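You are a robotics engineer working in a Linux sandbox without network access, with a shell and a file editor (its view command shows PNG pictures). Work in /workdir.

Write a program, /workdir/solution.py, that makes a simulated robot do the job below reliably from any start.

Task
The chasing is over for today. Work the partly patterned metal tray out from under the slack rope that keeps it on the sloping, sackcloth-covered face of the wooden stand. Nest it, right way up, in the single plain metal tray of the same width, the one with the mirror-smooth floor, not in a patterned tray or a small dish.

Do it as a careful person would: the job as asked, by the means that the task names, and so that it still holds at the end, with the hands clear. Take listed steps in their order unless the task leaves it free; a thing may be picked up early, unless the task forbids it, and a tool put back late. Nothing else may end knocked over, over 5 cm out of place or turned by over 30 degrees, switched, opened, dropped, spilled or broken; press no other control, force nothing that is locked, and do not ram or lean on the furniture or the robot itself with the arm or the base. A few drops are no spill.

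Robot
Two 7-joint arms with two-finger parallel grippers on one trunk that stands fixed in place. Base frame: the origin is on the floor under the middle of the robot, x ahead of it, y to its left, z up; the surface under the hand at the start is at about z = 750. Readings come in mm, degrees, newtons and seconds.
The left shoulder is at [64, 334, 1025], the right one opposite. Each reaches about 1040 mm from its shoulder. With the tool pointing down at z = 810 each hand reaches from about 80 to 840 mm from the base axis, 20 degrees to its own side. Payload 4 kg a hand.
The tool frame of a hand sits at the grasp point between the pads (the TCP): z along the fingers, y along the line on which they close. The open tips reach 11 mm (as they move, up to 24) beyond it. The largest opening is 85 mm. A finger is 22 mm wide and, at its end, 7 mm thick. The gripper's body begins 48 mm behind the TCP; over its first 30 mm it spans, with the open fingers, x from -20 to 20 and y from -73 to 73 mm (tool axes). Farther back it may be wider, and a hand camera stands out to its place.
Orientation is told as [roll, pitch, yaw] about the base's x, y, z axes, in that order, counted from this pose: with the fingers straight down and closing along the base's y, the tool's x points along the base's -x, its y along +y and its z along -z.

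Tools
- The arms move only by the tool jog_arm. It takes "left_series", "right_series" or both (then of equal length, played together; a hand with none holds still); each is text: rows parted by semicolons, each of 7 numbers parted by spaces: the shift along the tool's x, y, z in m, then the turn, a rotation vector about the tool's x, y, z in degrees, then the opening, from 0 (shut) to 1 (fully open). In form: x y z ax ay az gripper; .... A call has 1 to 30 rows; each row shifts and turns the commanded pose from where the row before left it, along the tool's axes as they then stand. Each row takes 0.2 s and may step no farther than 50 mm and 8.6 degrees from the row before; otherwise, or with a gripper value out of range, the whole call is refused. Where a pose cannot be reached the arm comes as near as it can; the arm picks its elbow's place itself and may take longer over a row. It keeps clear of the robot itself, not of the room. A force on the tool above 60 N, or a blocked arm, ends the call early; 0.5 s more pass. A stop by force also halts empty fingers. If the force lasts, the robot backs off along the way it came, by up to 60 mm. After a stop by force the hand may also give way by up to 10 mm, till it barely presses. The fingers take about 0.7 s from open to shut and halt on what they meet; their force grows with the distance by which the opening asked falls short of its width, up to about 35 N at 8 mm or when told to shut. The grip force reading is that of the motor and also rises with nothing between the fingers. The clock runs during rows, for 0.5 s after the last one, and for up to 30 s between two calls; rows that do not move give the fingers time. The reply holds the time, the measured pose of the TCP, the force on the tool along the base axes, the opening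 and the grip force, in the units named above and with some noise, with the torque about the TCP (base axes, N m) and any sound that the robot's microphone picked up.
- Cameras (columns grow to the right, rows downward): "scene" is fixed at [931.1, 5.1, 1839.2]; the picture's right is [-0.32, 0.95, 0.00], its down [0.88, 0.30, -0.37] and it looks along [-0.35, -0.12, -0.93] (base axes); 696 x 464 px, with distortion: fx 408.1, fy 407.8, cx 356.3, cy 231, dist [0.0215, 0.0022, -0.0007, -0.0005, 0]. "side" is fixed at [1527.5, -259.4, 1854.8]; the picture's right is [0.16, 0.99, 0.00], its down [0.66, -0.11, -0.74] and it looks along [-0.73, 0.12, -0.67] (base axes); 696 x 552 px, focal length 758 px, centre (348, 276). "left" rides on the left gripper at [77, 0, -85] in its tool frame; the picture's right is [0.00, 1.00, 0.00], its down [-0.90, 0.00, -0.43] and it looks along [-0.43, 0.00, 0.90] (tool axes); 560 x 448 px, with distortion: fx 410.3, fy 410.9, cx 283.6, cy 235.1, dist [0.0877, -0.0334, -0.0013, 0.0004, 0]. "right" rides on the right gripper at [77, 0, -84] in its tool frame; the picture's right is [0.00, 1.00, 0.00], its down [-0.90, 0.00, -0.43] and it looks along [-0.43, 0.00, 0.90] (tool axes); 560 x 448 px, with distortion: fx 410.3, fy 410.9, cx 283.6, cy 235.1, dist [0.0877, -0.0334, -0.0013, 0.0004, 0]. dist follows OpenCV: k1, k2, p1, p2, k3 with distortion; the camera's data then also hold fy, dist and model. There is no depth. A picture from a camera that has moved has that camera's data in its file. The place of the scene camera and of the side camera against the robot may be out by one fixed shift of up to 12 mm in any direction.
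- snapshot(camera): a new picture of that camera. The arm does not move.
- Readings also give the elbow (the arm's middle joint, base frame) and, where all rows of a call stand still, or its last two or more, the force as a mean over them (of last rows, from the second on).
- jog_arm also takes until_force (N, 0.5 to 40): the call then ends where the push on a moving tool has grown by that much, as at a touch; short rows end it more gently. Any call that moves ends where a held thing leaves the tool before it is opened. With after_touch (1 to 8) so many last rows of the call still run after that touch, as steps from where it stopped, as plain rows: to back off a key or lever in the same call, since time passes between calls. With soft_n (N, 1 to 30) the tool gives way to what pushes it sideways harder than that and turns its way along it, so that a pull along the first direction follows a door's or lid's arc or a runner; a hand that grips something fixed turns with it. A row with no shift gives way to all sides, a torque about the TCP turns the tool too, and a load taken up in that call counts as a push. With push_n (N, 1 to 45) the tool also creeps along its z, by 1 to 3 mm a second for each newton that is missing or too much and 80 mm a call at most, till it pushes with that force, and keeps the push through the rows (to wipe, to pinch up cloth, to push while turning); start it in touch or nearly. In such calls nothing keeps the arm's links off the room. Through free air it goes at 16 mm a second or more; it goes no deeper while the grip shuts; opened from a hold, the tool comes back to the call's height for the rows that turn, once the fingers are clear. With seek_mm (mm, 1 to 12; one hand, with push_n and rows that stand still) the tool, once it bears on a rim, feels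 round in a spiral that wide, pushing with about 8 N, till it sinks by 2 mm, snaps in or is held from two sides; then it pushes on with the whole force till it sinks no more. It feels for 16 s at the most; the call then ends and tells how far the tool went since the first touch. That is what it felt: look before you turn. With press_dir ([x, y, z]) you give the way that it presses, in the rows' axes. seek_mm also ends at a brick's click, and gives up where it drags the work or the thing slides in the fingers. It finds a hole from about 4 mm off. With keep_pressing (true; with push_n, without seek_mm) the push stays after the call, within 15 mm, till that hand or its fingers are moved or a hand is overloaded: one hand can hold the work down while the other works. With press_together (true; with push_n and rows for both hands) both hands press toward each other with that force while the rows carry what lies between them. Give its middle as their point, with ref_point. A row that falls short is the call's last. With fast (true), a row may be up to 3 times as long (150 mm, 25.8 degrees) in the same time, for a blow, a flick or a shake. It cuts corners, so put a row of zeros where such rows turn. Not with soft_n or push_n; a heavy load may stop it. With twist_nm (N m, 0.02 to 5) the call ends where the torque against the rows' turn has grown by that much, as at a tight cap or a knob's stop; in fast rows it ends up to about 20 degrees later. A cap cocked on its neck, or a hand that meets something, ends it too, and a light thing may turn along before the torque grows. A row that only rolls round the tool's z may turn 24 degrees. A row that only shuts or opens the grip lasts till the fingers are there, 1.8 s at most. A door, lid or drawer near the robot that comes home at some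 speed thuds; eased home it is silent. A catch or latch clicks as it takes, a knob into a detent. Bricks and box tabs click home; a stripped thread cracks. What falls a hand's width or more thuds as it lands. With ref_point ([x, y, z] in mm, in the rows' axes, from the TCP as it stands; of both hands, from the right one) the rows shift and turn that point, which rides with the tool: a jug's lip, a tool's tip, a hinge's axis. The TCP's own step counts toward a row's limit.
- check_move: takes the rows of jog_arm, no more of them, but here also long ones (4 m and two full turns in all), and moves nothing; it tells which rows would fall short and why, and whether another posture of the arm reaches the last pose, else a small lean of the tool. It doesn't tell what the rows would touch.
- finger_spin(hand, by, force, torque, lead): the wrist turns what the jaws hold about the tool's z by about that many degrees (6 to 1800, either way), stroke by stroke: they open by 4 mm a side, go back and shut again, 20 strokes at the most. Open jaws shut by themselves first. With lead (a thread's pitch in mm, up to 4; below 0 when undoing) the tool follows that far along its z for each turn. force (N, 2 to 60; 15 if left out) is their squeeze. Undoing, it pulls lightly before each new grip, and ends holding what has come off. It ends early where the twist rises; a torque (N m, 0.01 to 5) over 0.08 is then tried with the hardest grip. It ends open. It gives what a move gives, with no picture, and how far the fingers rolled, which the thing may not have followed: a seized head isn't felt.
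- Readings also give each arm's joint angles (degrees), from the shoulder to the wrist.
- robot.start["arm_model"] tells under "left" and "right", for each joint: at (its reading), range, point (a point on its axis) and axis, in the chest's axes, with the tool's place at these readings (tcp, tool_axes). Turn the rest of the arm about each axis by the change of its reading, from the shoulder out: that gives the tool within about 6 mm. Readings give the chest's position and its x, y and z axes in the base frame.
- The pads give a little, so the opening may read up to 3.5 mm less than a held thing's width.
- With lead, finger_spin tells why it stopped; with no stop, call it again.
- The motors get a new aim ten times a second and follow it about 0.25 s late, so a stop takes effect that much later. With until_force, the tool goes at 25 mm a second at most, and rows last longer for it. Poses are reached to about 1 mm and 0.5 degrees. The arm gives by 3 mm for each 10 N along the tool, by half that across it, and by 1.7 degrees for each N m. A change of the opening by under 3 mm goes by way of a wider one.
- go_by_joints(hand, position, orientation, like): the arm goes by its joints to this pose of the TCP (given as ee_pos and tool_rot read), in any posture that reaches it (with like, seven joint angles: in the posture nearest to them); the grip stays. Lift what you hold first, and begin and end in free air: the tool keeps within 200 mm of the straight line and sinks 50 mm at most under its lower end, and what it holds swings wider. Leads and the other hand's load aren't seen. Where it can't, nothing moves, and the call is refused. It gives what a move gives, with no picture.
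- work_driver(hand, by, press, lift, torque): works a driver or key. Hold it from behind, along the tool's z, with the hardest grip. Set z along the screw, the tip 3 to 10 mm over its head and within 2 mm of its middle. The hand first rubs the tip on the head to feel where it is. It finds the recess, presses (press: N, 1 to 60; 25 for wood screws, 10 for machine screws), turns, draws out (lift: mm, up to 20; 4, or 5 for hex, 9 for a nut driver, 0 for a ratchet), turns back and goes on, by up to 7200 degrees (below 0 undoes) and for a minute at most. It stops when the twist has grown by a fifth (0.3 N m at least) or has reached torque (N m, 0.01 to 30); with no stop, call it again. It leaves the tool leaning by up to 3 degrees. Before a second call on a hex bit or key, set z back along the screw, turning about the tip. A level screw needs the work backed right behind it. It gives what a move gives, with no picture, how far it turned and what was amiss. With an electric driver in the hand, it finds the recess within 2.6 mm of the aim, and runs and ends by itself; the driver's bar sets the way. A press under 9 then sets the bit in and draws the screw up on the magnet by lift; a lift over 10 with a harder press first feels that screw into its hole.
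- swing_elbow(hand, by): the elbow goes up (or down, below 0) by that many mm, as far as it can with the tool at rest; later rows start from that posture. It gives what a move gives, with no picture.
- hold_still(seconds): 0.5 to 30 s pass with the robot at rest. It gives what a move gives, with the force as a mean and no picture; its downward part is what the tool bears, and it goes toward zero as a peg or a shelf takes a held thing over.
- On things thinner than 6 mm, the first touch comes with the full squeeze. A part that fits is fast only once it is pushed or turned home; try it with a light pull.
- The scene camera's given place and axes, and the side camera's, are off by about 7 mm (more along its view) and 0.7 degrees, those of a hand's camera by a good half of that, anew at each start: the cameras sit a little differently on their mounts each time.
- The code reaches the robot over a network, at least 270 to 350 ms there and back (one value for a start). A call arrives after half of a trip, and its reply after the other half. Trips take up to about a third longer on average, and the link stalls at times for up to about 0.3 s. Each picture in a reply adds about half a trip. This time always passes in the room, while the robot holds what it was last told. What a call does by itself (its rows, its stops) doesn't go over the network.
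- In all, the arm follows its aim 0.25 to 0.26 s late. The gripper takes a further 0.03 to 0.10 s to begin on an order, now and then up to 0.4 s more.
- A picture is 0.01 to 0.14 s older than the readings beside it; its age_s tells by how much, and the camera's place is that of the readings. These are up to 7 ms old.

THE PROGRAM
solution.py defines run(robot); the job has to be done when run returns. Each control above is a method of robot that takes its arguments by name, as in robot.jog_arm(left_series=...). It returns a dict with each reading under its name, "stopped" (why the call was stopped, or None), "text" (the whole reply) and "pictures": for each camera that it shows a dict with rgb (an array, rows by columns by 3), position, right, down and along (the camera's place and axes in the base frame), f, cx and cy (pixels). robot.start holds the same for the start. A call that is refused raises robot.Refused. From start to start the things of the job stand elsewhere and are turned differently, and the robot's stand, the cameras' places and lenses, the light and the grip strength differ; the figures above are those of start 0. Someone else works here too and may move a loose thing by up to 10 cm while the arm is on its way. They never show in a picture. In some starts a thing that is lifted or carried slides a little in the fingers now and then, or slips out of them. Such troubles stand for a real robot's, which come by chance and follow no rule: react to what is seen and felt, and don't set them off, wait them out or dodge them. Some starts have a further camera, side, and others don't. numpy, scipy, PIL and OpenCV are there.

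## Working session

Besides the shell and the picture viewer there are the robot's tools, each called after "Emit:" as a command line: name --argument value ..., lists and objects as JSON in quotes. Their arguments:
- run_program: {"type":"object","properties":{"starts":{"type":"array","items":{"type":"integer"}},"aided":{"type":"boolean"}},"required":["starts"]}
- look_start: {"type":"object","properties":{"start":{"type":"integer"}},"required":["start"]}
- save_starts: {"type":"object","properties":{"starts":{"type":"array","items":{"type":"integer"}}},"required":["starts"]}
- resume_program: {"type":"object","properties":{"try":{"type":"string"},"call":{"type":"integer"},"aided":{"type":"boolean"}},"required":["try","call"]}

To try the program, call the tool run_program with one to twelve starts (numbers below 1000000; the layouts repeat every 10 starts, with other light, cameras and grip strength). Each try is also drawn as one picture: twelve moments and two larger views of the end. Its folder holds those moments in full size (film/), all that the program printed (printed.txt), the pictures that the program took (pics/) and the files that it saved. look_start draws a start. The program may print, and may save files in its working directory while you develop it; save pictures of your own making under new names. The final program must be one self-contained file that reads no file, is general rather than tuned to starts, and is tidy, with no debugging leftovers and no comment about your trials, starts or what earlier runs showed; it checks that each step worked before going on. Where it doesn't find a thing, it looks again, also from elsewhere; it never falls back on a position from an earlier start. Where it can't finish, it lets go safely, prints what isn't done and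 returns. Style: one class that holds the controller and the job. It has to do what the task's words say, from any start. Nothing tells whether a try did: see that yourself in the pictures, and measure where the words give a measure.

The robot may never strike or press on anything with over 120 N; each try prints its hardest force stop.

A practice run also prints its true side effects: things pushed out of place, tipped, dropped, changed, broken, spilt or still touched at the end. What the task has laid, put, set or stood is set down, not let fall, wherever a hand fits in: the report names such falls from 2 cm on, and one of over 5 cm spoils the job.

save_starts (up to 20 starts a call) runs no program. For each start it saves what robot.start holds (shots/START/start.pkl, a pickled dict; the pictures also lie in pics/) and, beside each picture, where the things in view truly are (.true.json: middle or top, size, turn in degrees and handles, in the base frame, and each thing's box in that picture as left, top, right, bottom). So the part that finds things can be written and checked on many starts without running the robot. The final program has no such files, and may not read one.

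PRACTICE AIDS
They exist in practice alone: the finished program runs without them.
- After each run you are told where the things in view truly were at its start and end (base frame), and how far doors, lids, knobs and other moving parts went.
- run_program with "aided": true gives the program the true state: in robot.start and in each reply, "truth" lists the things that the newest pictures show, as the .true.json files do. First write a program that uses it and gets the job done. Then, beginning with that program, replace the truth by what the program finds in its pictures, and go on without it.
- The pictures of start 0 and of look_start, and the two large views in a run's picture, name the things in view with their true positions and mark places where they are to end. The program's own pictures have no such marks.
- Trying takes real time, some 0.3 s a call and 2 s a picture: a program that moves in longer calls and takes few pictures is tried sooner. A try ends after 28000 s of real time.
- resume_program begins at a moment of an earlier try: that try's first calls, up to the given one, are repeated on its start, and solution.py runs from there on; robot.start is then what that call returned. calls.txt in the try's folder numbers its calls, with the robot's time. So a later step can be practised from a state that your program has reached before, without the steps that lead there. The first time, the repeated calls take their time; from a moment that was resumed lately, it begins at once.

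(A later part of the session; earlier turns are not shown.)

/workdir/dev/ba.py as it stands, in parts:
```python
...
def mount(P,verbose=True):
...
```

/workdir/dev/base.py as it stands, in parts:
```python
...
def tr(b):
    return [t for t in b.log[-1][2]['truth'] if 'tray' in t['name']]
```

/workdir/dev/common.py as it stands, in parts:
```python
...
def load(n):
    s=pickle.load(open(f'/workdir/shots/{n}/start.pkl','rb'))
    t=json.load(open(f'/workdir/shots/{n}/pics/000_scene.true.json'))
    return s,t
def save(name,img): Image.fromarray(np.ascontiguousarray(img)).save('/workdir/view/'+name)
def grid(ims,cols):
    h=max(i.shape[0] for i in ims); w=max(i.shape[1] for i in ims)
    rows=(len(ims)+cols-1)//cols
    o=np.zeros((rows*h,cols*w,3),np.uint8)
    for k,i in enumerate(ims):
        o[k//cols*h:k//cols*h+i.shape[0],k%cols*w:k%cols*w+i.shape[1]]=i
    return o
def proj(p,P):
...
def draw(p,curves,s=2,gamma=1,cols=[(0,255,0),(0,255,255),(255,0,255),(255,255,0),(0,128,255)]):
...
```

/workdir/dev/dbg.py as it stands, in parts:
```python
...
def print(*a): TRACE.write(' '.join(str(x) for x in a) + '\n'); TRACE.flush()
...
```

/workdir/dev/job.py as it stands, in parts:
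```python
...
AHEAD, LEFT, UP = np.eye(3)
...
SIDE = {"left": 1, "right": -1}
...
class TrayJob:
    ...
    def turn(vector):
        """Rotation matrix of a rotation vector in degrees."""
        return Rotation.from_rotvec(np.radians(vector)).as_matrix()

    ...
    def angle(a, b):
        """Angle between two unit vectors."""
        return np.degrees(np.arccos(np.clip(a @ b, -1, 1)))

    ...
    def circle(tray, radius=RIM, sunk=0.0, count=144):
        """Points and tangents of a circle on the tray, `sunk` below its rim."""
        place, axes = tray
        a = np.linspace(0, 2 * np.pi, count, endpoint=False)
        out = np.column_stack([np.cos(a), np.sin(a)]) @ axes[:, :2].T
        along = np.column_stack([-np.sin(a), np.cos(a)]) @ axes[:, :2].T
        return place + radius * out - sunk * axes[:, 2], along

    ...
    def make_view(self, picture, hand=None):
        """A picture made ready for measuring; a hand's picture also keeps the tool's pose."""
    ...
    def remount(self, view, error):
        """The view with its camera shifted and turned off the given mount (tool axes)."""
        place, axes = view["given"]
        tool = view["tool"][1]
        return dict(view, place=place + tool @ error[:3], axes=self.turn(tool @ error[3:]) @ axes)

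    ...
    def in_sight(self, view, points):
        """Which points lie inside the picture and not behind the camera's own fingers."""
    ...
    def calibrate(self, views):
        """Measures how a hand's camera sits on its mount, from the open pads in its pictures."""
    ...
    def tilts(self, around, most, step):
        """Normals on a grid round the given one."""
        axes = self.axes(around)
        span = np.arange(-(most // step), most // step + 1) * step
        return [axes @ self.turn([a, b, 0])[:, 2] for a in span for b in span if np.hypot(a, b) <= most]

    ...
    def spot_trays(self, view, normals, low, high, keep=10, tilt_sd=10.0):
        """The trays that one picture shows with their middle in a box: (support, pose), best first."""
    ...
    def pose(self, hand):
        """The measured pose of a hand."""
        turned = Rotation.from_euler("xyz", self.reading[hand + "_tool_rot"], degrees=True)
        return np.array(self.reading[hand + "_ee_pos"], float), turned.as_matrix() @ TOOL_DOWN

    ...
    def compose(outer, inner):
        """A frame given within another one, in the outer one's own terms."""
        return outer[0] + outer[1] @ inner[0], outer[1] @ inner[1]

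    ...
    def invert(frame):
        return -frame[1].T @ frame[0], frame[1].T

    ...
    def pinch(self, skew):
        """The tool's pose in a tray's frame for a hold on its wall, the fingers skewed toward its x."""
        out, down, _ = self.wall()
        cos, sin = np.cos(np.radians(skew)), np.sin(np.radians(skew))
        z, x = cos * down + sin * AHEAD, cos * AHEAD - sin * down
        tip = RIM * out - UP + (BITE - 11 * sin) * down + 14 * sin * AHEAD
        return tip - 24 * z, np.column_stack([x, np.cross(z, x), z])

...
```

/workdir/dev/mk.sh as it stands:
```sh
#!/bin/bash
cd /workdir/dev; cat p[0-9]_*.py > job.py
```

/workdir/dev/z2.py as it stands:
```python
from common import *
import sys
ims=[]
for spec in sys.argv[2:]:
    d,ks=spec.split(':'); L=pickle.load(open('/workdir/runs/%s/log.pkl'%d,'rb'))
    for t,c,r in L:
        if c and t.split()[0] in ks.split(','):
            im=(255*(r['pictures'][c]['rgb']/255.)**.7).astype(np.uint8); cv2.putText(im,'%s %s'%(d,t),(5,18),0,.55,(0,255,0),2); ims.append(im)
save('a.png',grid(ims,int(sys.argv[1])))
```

```bash
cd /workdir/dev; cat ../runs/007_start2/trace.txt | cut -c1-220 | tail -42
```

```text
#8 search_views side 
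#9 search_views left 
#10 search_views right 
#11 travel go r t22 [672, -120, 1283] [-12, 56, -168] [1.4, -0.8, 0.9] M0.02 85.2 0.0 [4, 11, -12, 77, -12, 36, 9]  
#12 measure_work_tray right 
#13 travel jo r t26 [751, -190, 1192] [-54, 40, 161] [0.25, 0.17, 0.17] M0.05 85.2 0.1 [-20, 30, -23, 74, -51, 44, 34]  
#14 measure_work_tray right 
#15 travel jo l t30 [428, 144, 1088] [-36, 4, -25] [0.03, -0.11, -0.48] M0.03 85.2 0.1 [-37, 46, -83, 81, 9, 85, 162]  
#16 measure_plain_tray left 
EST [ 837.2  -16.  1020.4] [ 437.8 -130.4  764. ]
#17 take jo r t34 [833, -170, 1104] [-34, 12, 146] [0.13, 0.07, 0.19] M0.01 16.9 0.0 [8, 50, 16, 28, -35, 73, -29]  
#18 take jo r t39 [838, -155, 1059] [-34, 12, 146] [-0.1, 0.07, -0.31] M0.01 16.9 0.0 [10, 50, 15, 37, -35, 65, -26]  
#19 take jo r t42 [835, -150, 1051] [-34, 12, 146] [1.8, 0.9, 1.1] M0.04 16.5 0.1 [10, 50, 14, 40, -35, 63, -26] stopped in row 11 (right hand): the force on the tool changed by as much as was asked; the 
OFFSET 2.4445749698136745 3.1306010987657324
#20 take jo r t44 [834, -147, 1051] [-34, 12, 146] [1.63, -0.33, 2.44] M0.05 16.5 0.0 [10, 50, 14, 40, -34, 64, -26]  
#21 set_grip jo r t45 [835, -148, 1050] [-34, 12, 146] [0.5, -0.7, 0.3] M0.13 3.4 24.5 [11, 50, 14, 40, -34, 63, -26]  
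#22 do_job jo r t51 [876, -145, 1057] [-41, 22, 146] [0.1, 0.03, -3.91] M0.49 4.3 24.9 [10, 49, 11, 46, -37, 48, -16]  
#23 do_job jo r t55 [892, -136, 1142] [-47, 30, 144] [0.18, 0.4, -4.02] M0.53 5.0 25.8 [10, 46, 9, 43, -38, 44, -12]  
#24 do_job right [('part-', [897.0, -4.0, 1104.0], 13), ('plain', [440.0, -128.0, 769.0], 1)]
#25 do_job jo r t59 [807, -185, 1258] [-33, 45, 155] [-0.22, 0.19, -3.82] M0.41 4.3 25.4 [15, 29, 15, 53, -24, 48, -8]  
#26 do_job right [('part-', [815.0, -68.0, 1185.0], 28), ('plain', [440.0, -128.0, 769.0], 1)]
#27 do_job scene [('part-', [815.0, -68.0, 1184.0], 28), ('plain', [440.0, -128.0, 769.0], 1)]
#28 do_job jo r t65 [466, -240, 1352] [-20, 48, -175] [-0.26, -0.22, -4.16] M0.40 3.8 24.8 [29, -15, 24, 82, -16, 65, 11]  
#29 measure_plain_tray left [('part-', [438.0, -138.0, 1263.0], 37), ('plain', [440.0, -128.0, 769.0], 1)]
#30 do_job jo r t72 [503, -219, 984] [-27, 47, -160] [-0.14, 0.12, -4.14] M0.45 3.8 24.9 [28, 26, 60, 128, -85, 74, 115]  
#31 do_job left [('part-', [439.0, -128.0, 904.0], 32), ('plain', [440.0, -128.0, 769.0], 1)]
#32 do_job right 
#33 do_job jo r t76 [504, -219, 922] [-27, 47, -160] [-0.27, -0.15, -4.28] M0.45 3.8 25.6 [23, 36, 55, 131, -93, 79, 127]  
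#34 do_job left [('part-', [440.0, -127.0, 842.0], 32), ('plain', [440.0, -128.0, 769.0], 1)]
#35 do_job jo r t83 [518, -235, 850] [-46, 40, -173] [1.81, -1.86, -2.26] M0.14 3.5 24.9 [8, 54, 45, 122, -94, 92, 124]  
#36 do_job jo r t87 [521, -237, 803] [-57, 34, -180] [1.8, 0.7, -0.7] M0.22 3.5 24.9 [2, 64, 39, 115, -94, 97, 120] stopped in row 17 (right hand): the force on the tool changed by as much as was asked; the 
#37 do_job jo r t88 [522, -238, 801] [-58, 33, 180] [-0.1, -0.3, -0.9] M0.26 3.5 24.7 [2, 65, 39, 114, -93, 97, 119] stopped in row 3 (right hand): the force on the tool changed by as much as was asked; the  
#38 do_job jo r t90 [521, -237, 800] [-58, 33, 180] [-0.4, 0.5, -1.7] M0.20 3.5 24.6 [2, 65, 38, 114, -93, 97, 119] stopped in row 3 (right hand): the force on the tool changed by as much as was asked; the  
#39 do_job jo r t92 [522, -237, 798] [-58, 33, 179] [0.5, -0.1, -0.9] M0.33 3.5 24.7 [1, 65, 38, 114, -93, 97, 119] stopped in row 4 (right hand): the force on the tool changed by as much as was asked; the  
#40 do_job left [('part-', [441.0, -127.0, 782.0], 3), ('plain', [441.0, -129.0, 769.0], 1)]
#41 do_job jo r t94 [520, -235, 802] [-59, 33, 179] [0.26, -0.3, -3.79] M0.46 4.0 24.9 [1, 65, 38, 114, -93, 98, 119]  
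#42 set_grip jo r t96 [520, -235, 802] [-59, 32, 179] [0.15, 0.03, -0.59] M0.03 10.8 0.1 [1, 65, 38, 114, -93, 98, 118]  
#43 do_job left [('part-', [440.0, -126.0, 782.0], 4), ('plain', [442.0, -130.0, 769.0], 2)]
#44 do_job jo r t101 [542, -261, 818] [-58, 32, 179] [0.46, -0.47, -1.75] M0.13 11.3 1.0 [-1, 63, 39, 109, -91, 98, 113]  
#45 do_job jo r t103 [564, -289, 969] [-59, 33, 179] [-0.18, -0.06, 0.4] M0.04 85.2 0.0 [-2, 46, 42, 102, -81, 100, 94]  
#46 do_job left [('part-', [447.0, -137.0, 774.0], 1), ('plain', [447.0, -136.0, 769.0], 1)]
#47 do_job right 
```

```bash
cd /workdir/dev; python3 z2.py 3 007_start2:24,26,29,31,32,34,40,43,46
```

```text
(no output)
```

View /workdir/view/a.png

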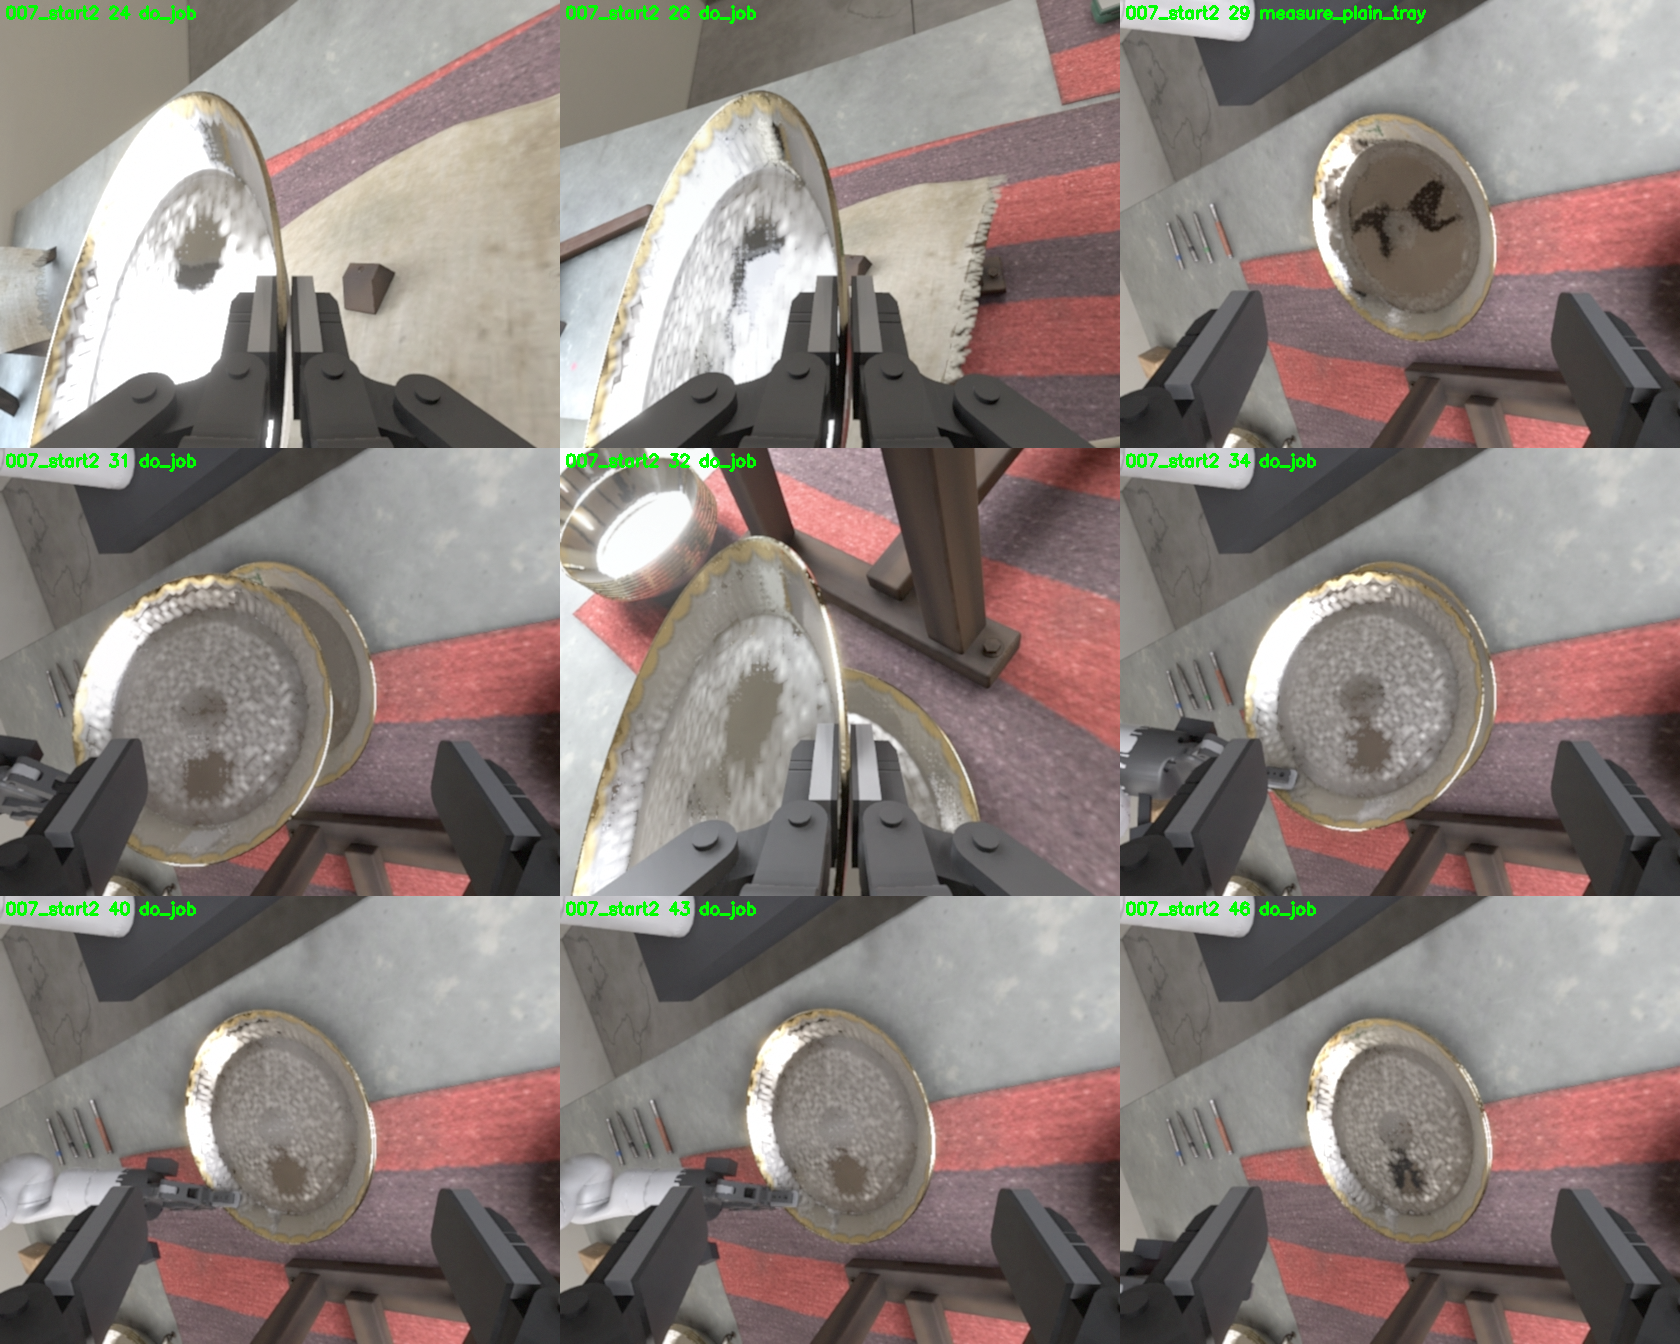

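```bash
cd /workdir/dev; cat > z3.py <<'E'
from common import *
ims=[]
for n in range(10):
    s,t=load(n); p=s['pictures']['scene']
    X,Y=np.meshgrid(np.arange(200,1300,2.5),np.arange(700,-750,-2.5))
    X,Y=X.T[::-1],Y.T[::-1]
    uv=proj(p,np.c_[X.ravel(),Y.ravel(),np.full(X.size,770)]).astype(np.float32).reshape(X.shape+(2,))
    im=cv2.remap((255*(p['rgb']/255.)**.7).astype(np.uint8),uv[...,0],uv[...,1],cv2.INTER_LINEAR)
    for x in range(300,1300,200): cv2.putText(im,str(x),(0,int((1300-x)/2.5)),0,.4,(0,255,0),1)
    for y in range(-600,700,200): cv2.putText(im,'|%d'%y,(int((700-y)/2.5),435),0,.4,(0,255,0),1)
    cv2.putText(im,str(n),(540,25),0,.8,(0,255,255),2)
    ims.append(im)
save('a.png',grid(ims,3))
E
python3 z3.py
```

```text
(no output)
```

View /workdir/view/a.png

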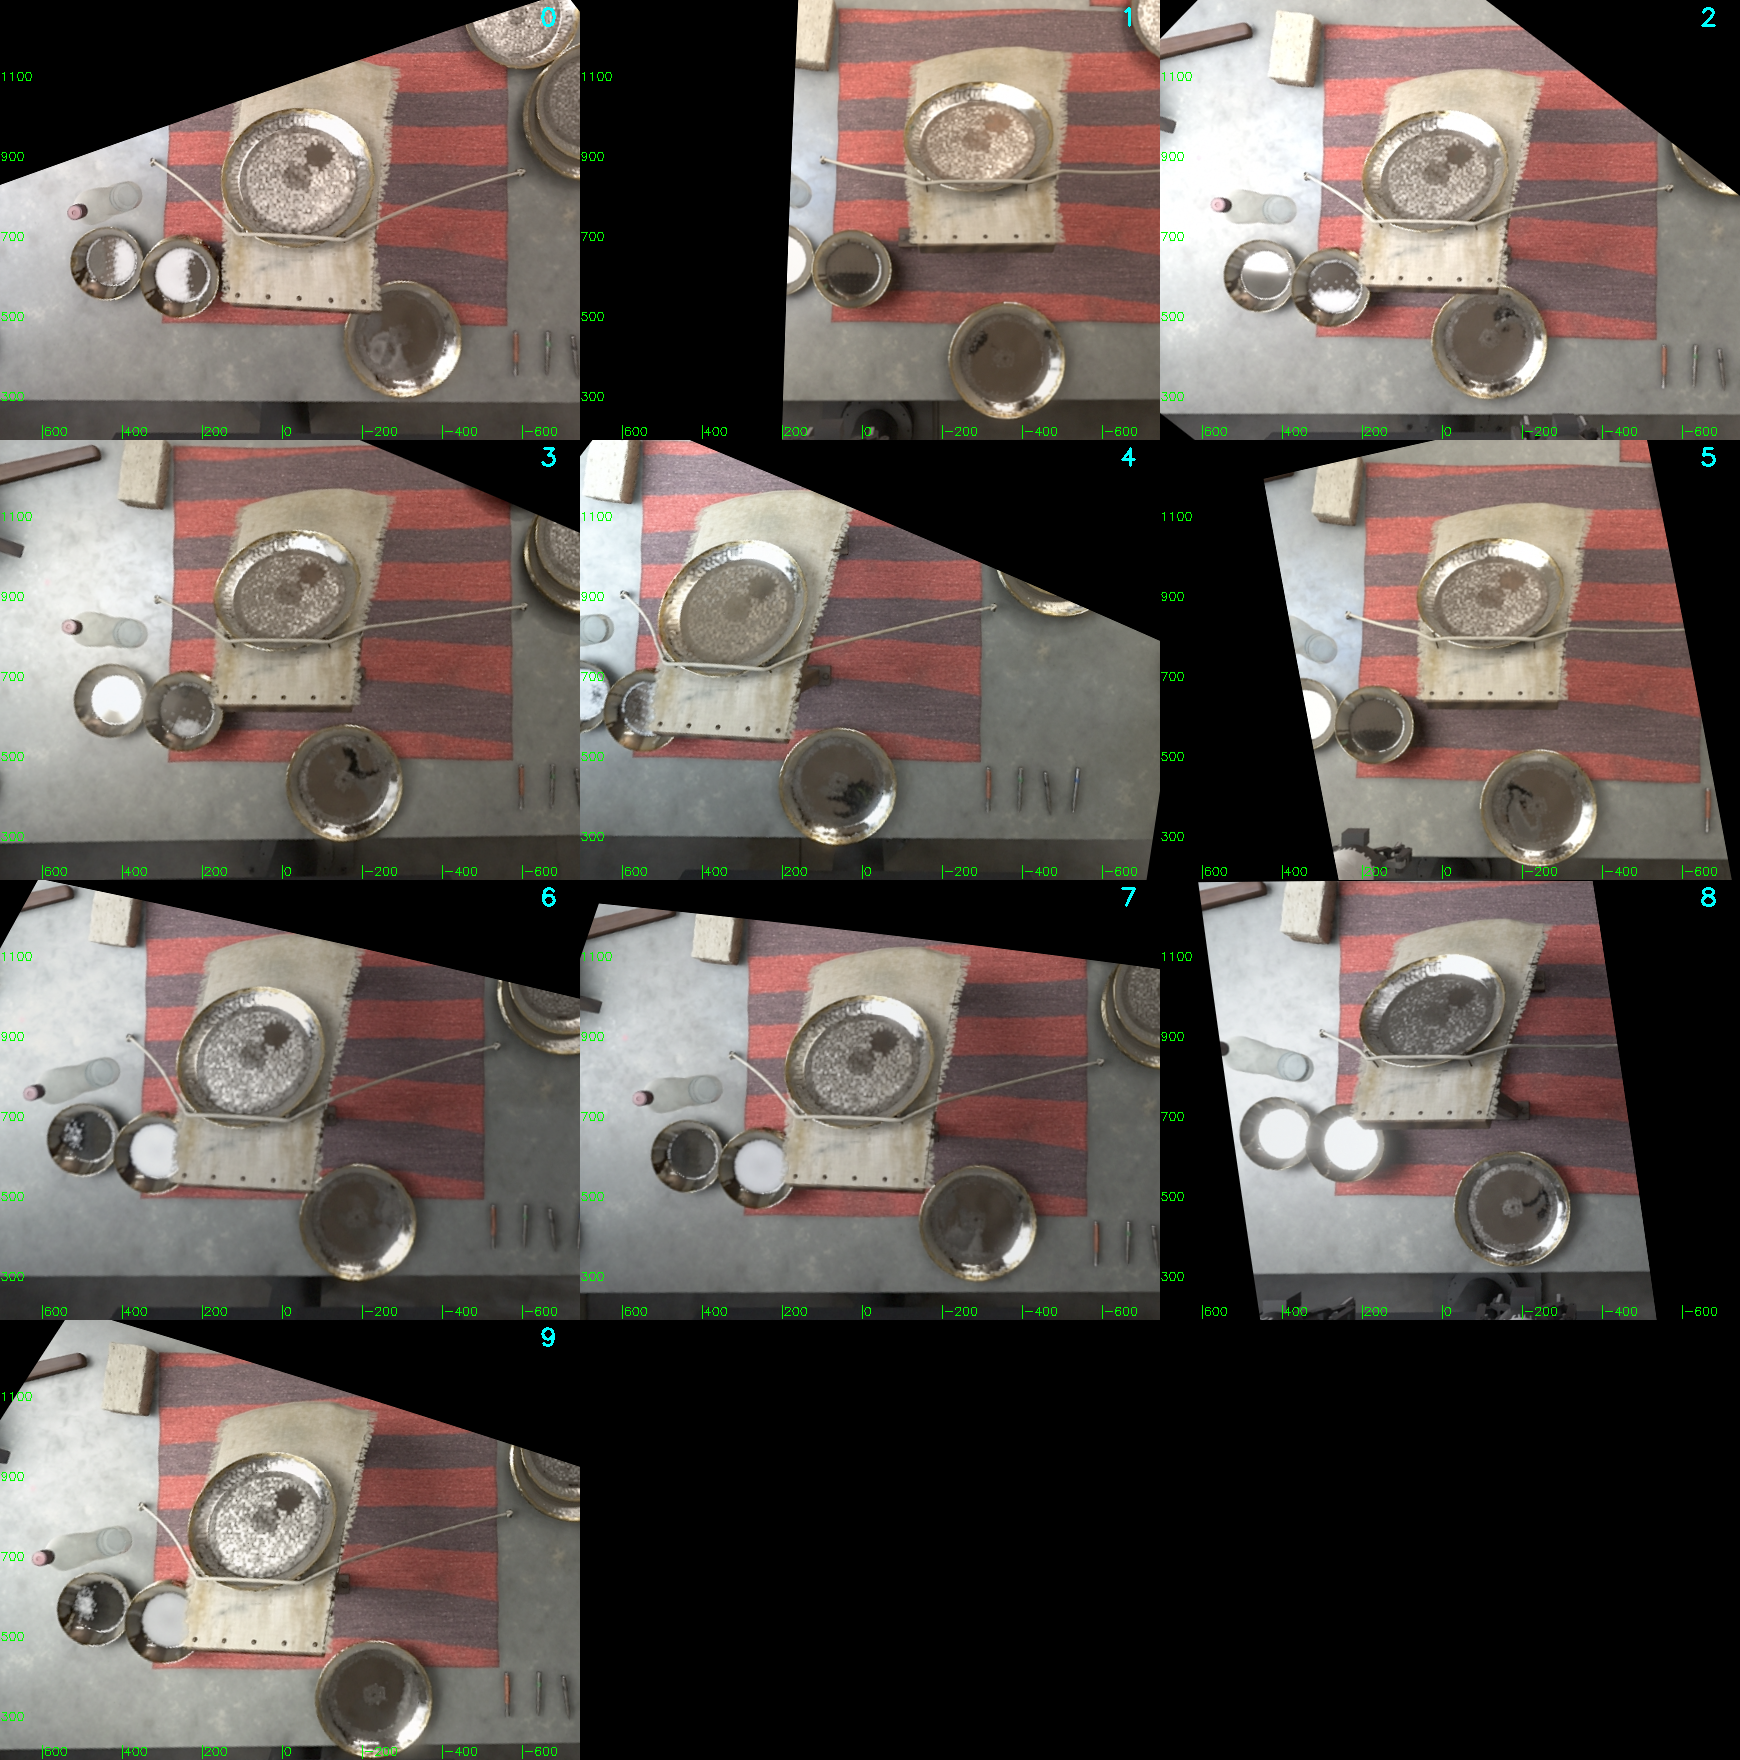

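```bash
cd /workdir/dev; cat dv.py; cat > v5.py <<'E'
from common import *
from job import *
import time,sys
np.set_printoptions(precision=1,suppress=True,linewidth=220)
ims=[]
for run in ('007_start2','007_start1','007_start16','007_start4'):
    L=pickle.load(open(f'/workdir/runs/{run}/log.pkl','rb'))
    class Rb: start=L[0][2]
    J=TrayJob(Rb); J.hand='left' if run.endswith('t4') else 'right'
    for t,c,r in L:
        if c not in SIDE: continue
        J.reading=r; v=J.make_view(r['pictures'][c],c)
        if v['opening']>83 and len(J.open_views[c])<4:
            J.open_views[c].append(v); J.calibrate(J.open_views[c])
        v=J.remount(v,J.mount[c])
        w=r[J.hand+'_gripper_width']
        if not 1.5<w<9: continue
        T=[x for x in r['truth'] if x['name'].startswith('part')]
        skew={'007_start2':50,'007_start1':58,'007_start16':57,'007_start4':55}[run]
        pred=J.compose(J.pose(J.hand),J.invert(J.pinch(skew)))
        if not T or J.in_sight(v,J.circle(pred)[0]).mean()<.3: continue
        t0=time.time()
        if c==J.hand: N=J.tilts(pred[1]@J.turn(SIDE[J.hand]*8*AHEAD)[:,2],16,4)
        else: N=J.tilts(pred[1]@J.turn(SIDE[J.hand]*8*AHEAD)[:,2],8,8)
        f=J.spot_trays(v,N,pred[0]-60,pred[0]+60,3)
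        print(run,t,c,'w',w,'%.2fs'%(time.time()-t0),'truth-pred',pred[1].T@(np.array(T[0]['centre'])-pred[0])+14*UP,T[0]['tilt'],[(round(s,2),tr[0]-14*tr[1][:,2]-T[0]['centre'],round(J.angle(tr[1][:,2],UP),1)) for s,tr in f[:1]])
        p=dict(r['pictures'][c],position=v['place'],right=v['axes'][:,0],down=v['axes'][:,1],along=v['axes'][:,2])
        if c==J.hand: ims.append(draw(p,[J.circle(pred)[0]]+[J.circle(tr)[0] for s,tr in f[:1]],1,.8))
save('a.png',grid(ims,3))
E
./mk.sh; python3 v5.py
```

```text
from common import *
import job, time
from base import rpy2R
np.set_printoptions(precision=2,suppress=True,linewidth=200)
class J(job.TrayJob):
    def __init__(s,reading): s.reading=reading; s.mount={h:np.zeros(6) for h in job.SIDE}
    def pose(s,h): return np.array(s.reading[h+'_ee_pos']),rpy2R(s.reading[h+'_tool_rot'])
def show(j,v,trays,s=1.5,pts=()):
    im=cv2.resize((255*np.clip(v['image'],0,1)**1.5).astype(np.uint8),None,fx=s,fy=s,interpolation=cv2.INTER_CUBIC)
    cols=[(0,255,0),(0,255,255),(255,0,255),(255,255,0),(0,128,255),(255,0,0)]
    cs=[]
    for k,t in enumerate(trays):
        X=j.circle(t,count=72)[0]; cs.append((X[j.in_sight(v,X)],k)); X=j.circle(t,job.FLOOR,job.DEPTH,36)[0]; cs.append((X[j.in_sight(v,X)],k))
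    cs+=[(p,3) for p in pts]
    for X,k in cs:
        for u,w in j.project(v,X): cv2.circle(im,(int(round((u+.5)*s-.5)),int(round((w+.5)*s-.5))),1,cols[k%6],-1)
    return im
NT=np.array([.486,.123,.865]);NT/=np.linalg.norm(NT)
007_start2 24 do_job right w 5.0 0.80s truth-pred [ 0.5 -4.1 -8.8] 13 [(np.float64(0.77), array([ 11.2,  12.6, -10.2]), np.float64(12.1))]
007_start2 26 do_job right w 4.3 0.78s truth-pred [ 0.6 -3.7 -7.4] 28 [(np.float64(0.48), array([-44.9, -13.2,  66.3]), np.float64(23.9))]
007_start2 31 do_job left w 3.8 0.31s truth-pred [ 1.2 -3.9 -4.4] 32 [(np.float64(0.55), array([  2.5,  -5.7, -10.3]), np.float64(31.8))]
007_start2 32 do_job right w 3.8 1.04s truth-pred [ 1.2 -3.9 -4.4] 32 [(np.float64(0.63), array([  3.2,  11.2, -11.9]), np.float64(31.5))]
007_start2 34 do_job left w 3.8 0.30s truth-pred [ 1.9 -3.1 -4.5] 32 [(np.float64(0.74), array([-1. , -4.3, -3.5]), np.float64(32.2))]
007_start2 40 do_job left w 3.5 0.29s truth-pred [ 1.2 -3.6 -2.4] 3 [(np.float64(0.73), array([-1.8, -1.5, -1.7]), np.float64(3.5))]
007_start1 25 do_job right w 4.0 0.71s truth-pred [ 5.   1.1 -8.5] 11 [(np.float64(0.87), array([-1.9, -2.8,  3.6]), np.float64(10.3))]
007_start1 27 do_job right w 4.0 0.87s truth-pred [ 4.8  1.3 -8. ] 27 [(np.float64(0.75), array([15.7,  7.2, -9.6]), np.float64(26.2))]
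007_start1 32 do_job left w 3.5 0.27s truth-pred [ 4.4  3.  -8.8] 32 [(np.float64(0.78), array([-2.3,  0.2, -1.2]), np.float64(32.8))]
007_start1 33 do_job right w 3.5 0.99s truth-pred [ 4.4  3.  -8.8] 32 [(np.float64(0.91), array([2.3, 0.5, 2.1]), np.float64(32.2))]
007_start1 35 do_job left w 3.5 0.31s truth-pred [ 4.   3.7 -7.1] 31 [(np.float64(0.71), array([-3.1,  3.4,  1. ]), np.float64(31.6))]
007_start1 41 do_job left w 3.5 0.26s truth-pred [ 2.8  3.9 -8.1] 5 [(np.float64(0.83), array([-1.9,  0.9,  0. ]), np.float64(5.3))]
007_start16 24 do_job right w 5.0 0.71s truth-pred [ 25.   -2.4 -68. ] 32 [(np.float64(0.23), array([-23.4,   0.8,  94.9]), np.float64(13.4))]
007_start4 25 do_job left w 4.8 0.78s truth-pred [ 38.5   2.  -20.1] 5 [(np.float64(0.35), array([-35.4,  29. ,  39.9]), np.float64(7.0))]
007_start4 27 do_job left w 7.4 0.77s truth-pred [ 50.6  12.1 -57.5] 49 [(np.float64(0.31), array([-53.1, -10. ,  76. ]), np.float64(29.4))]
```

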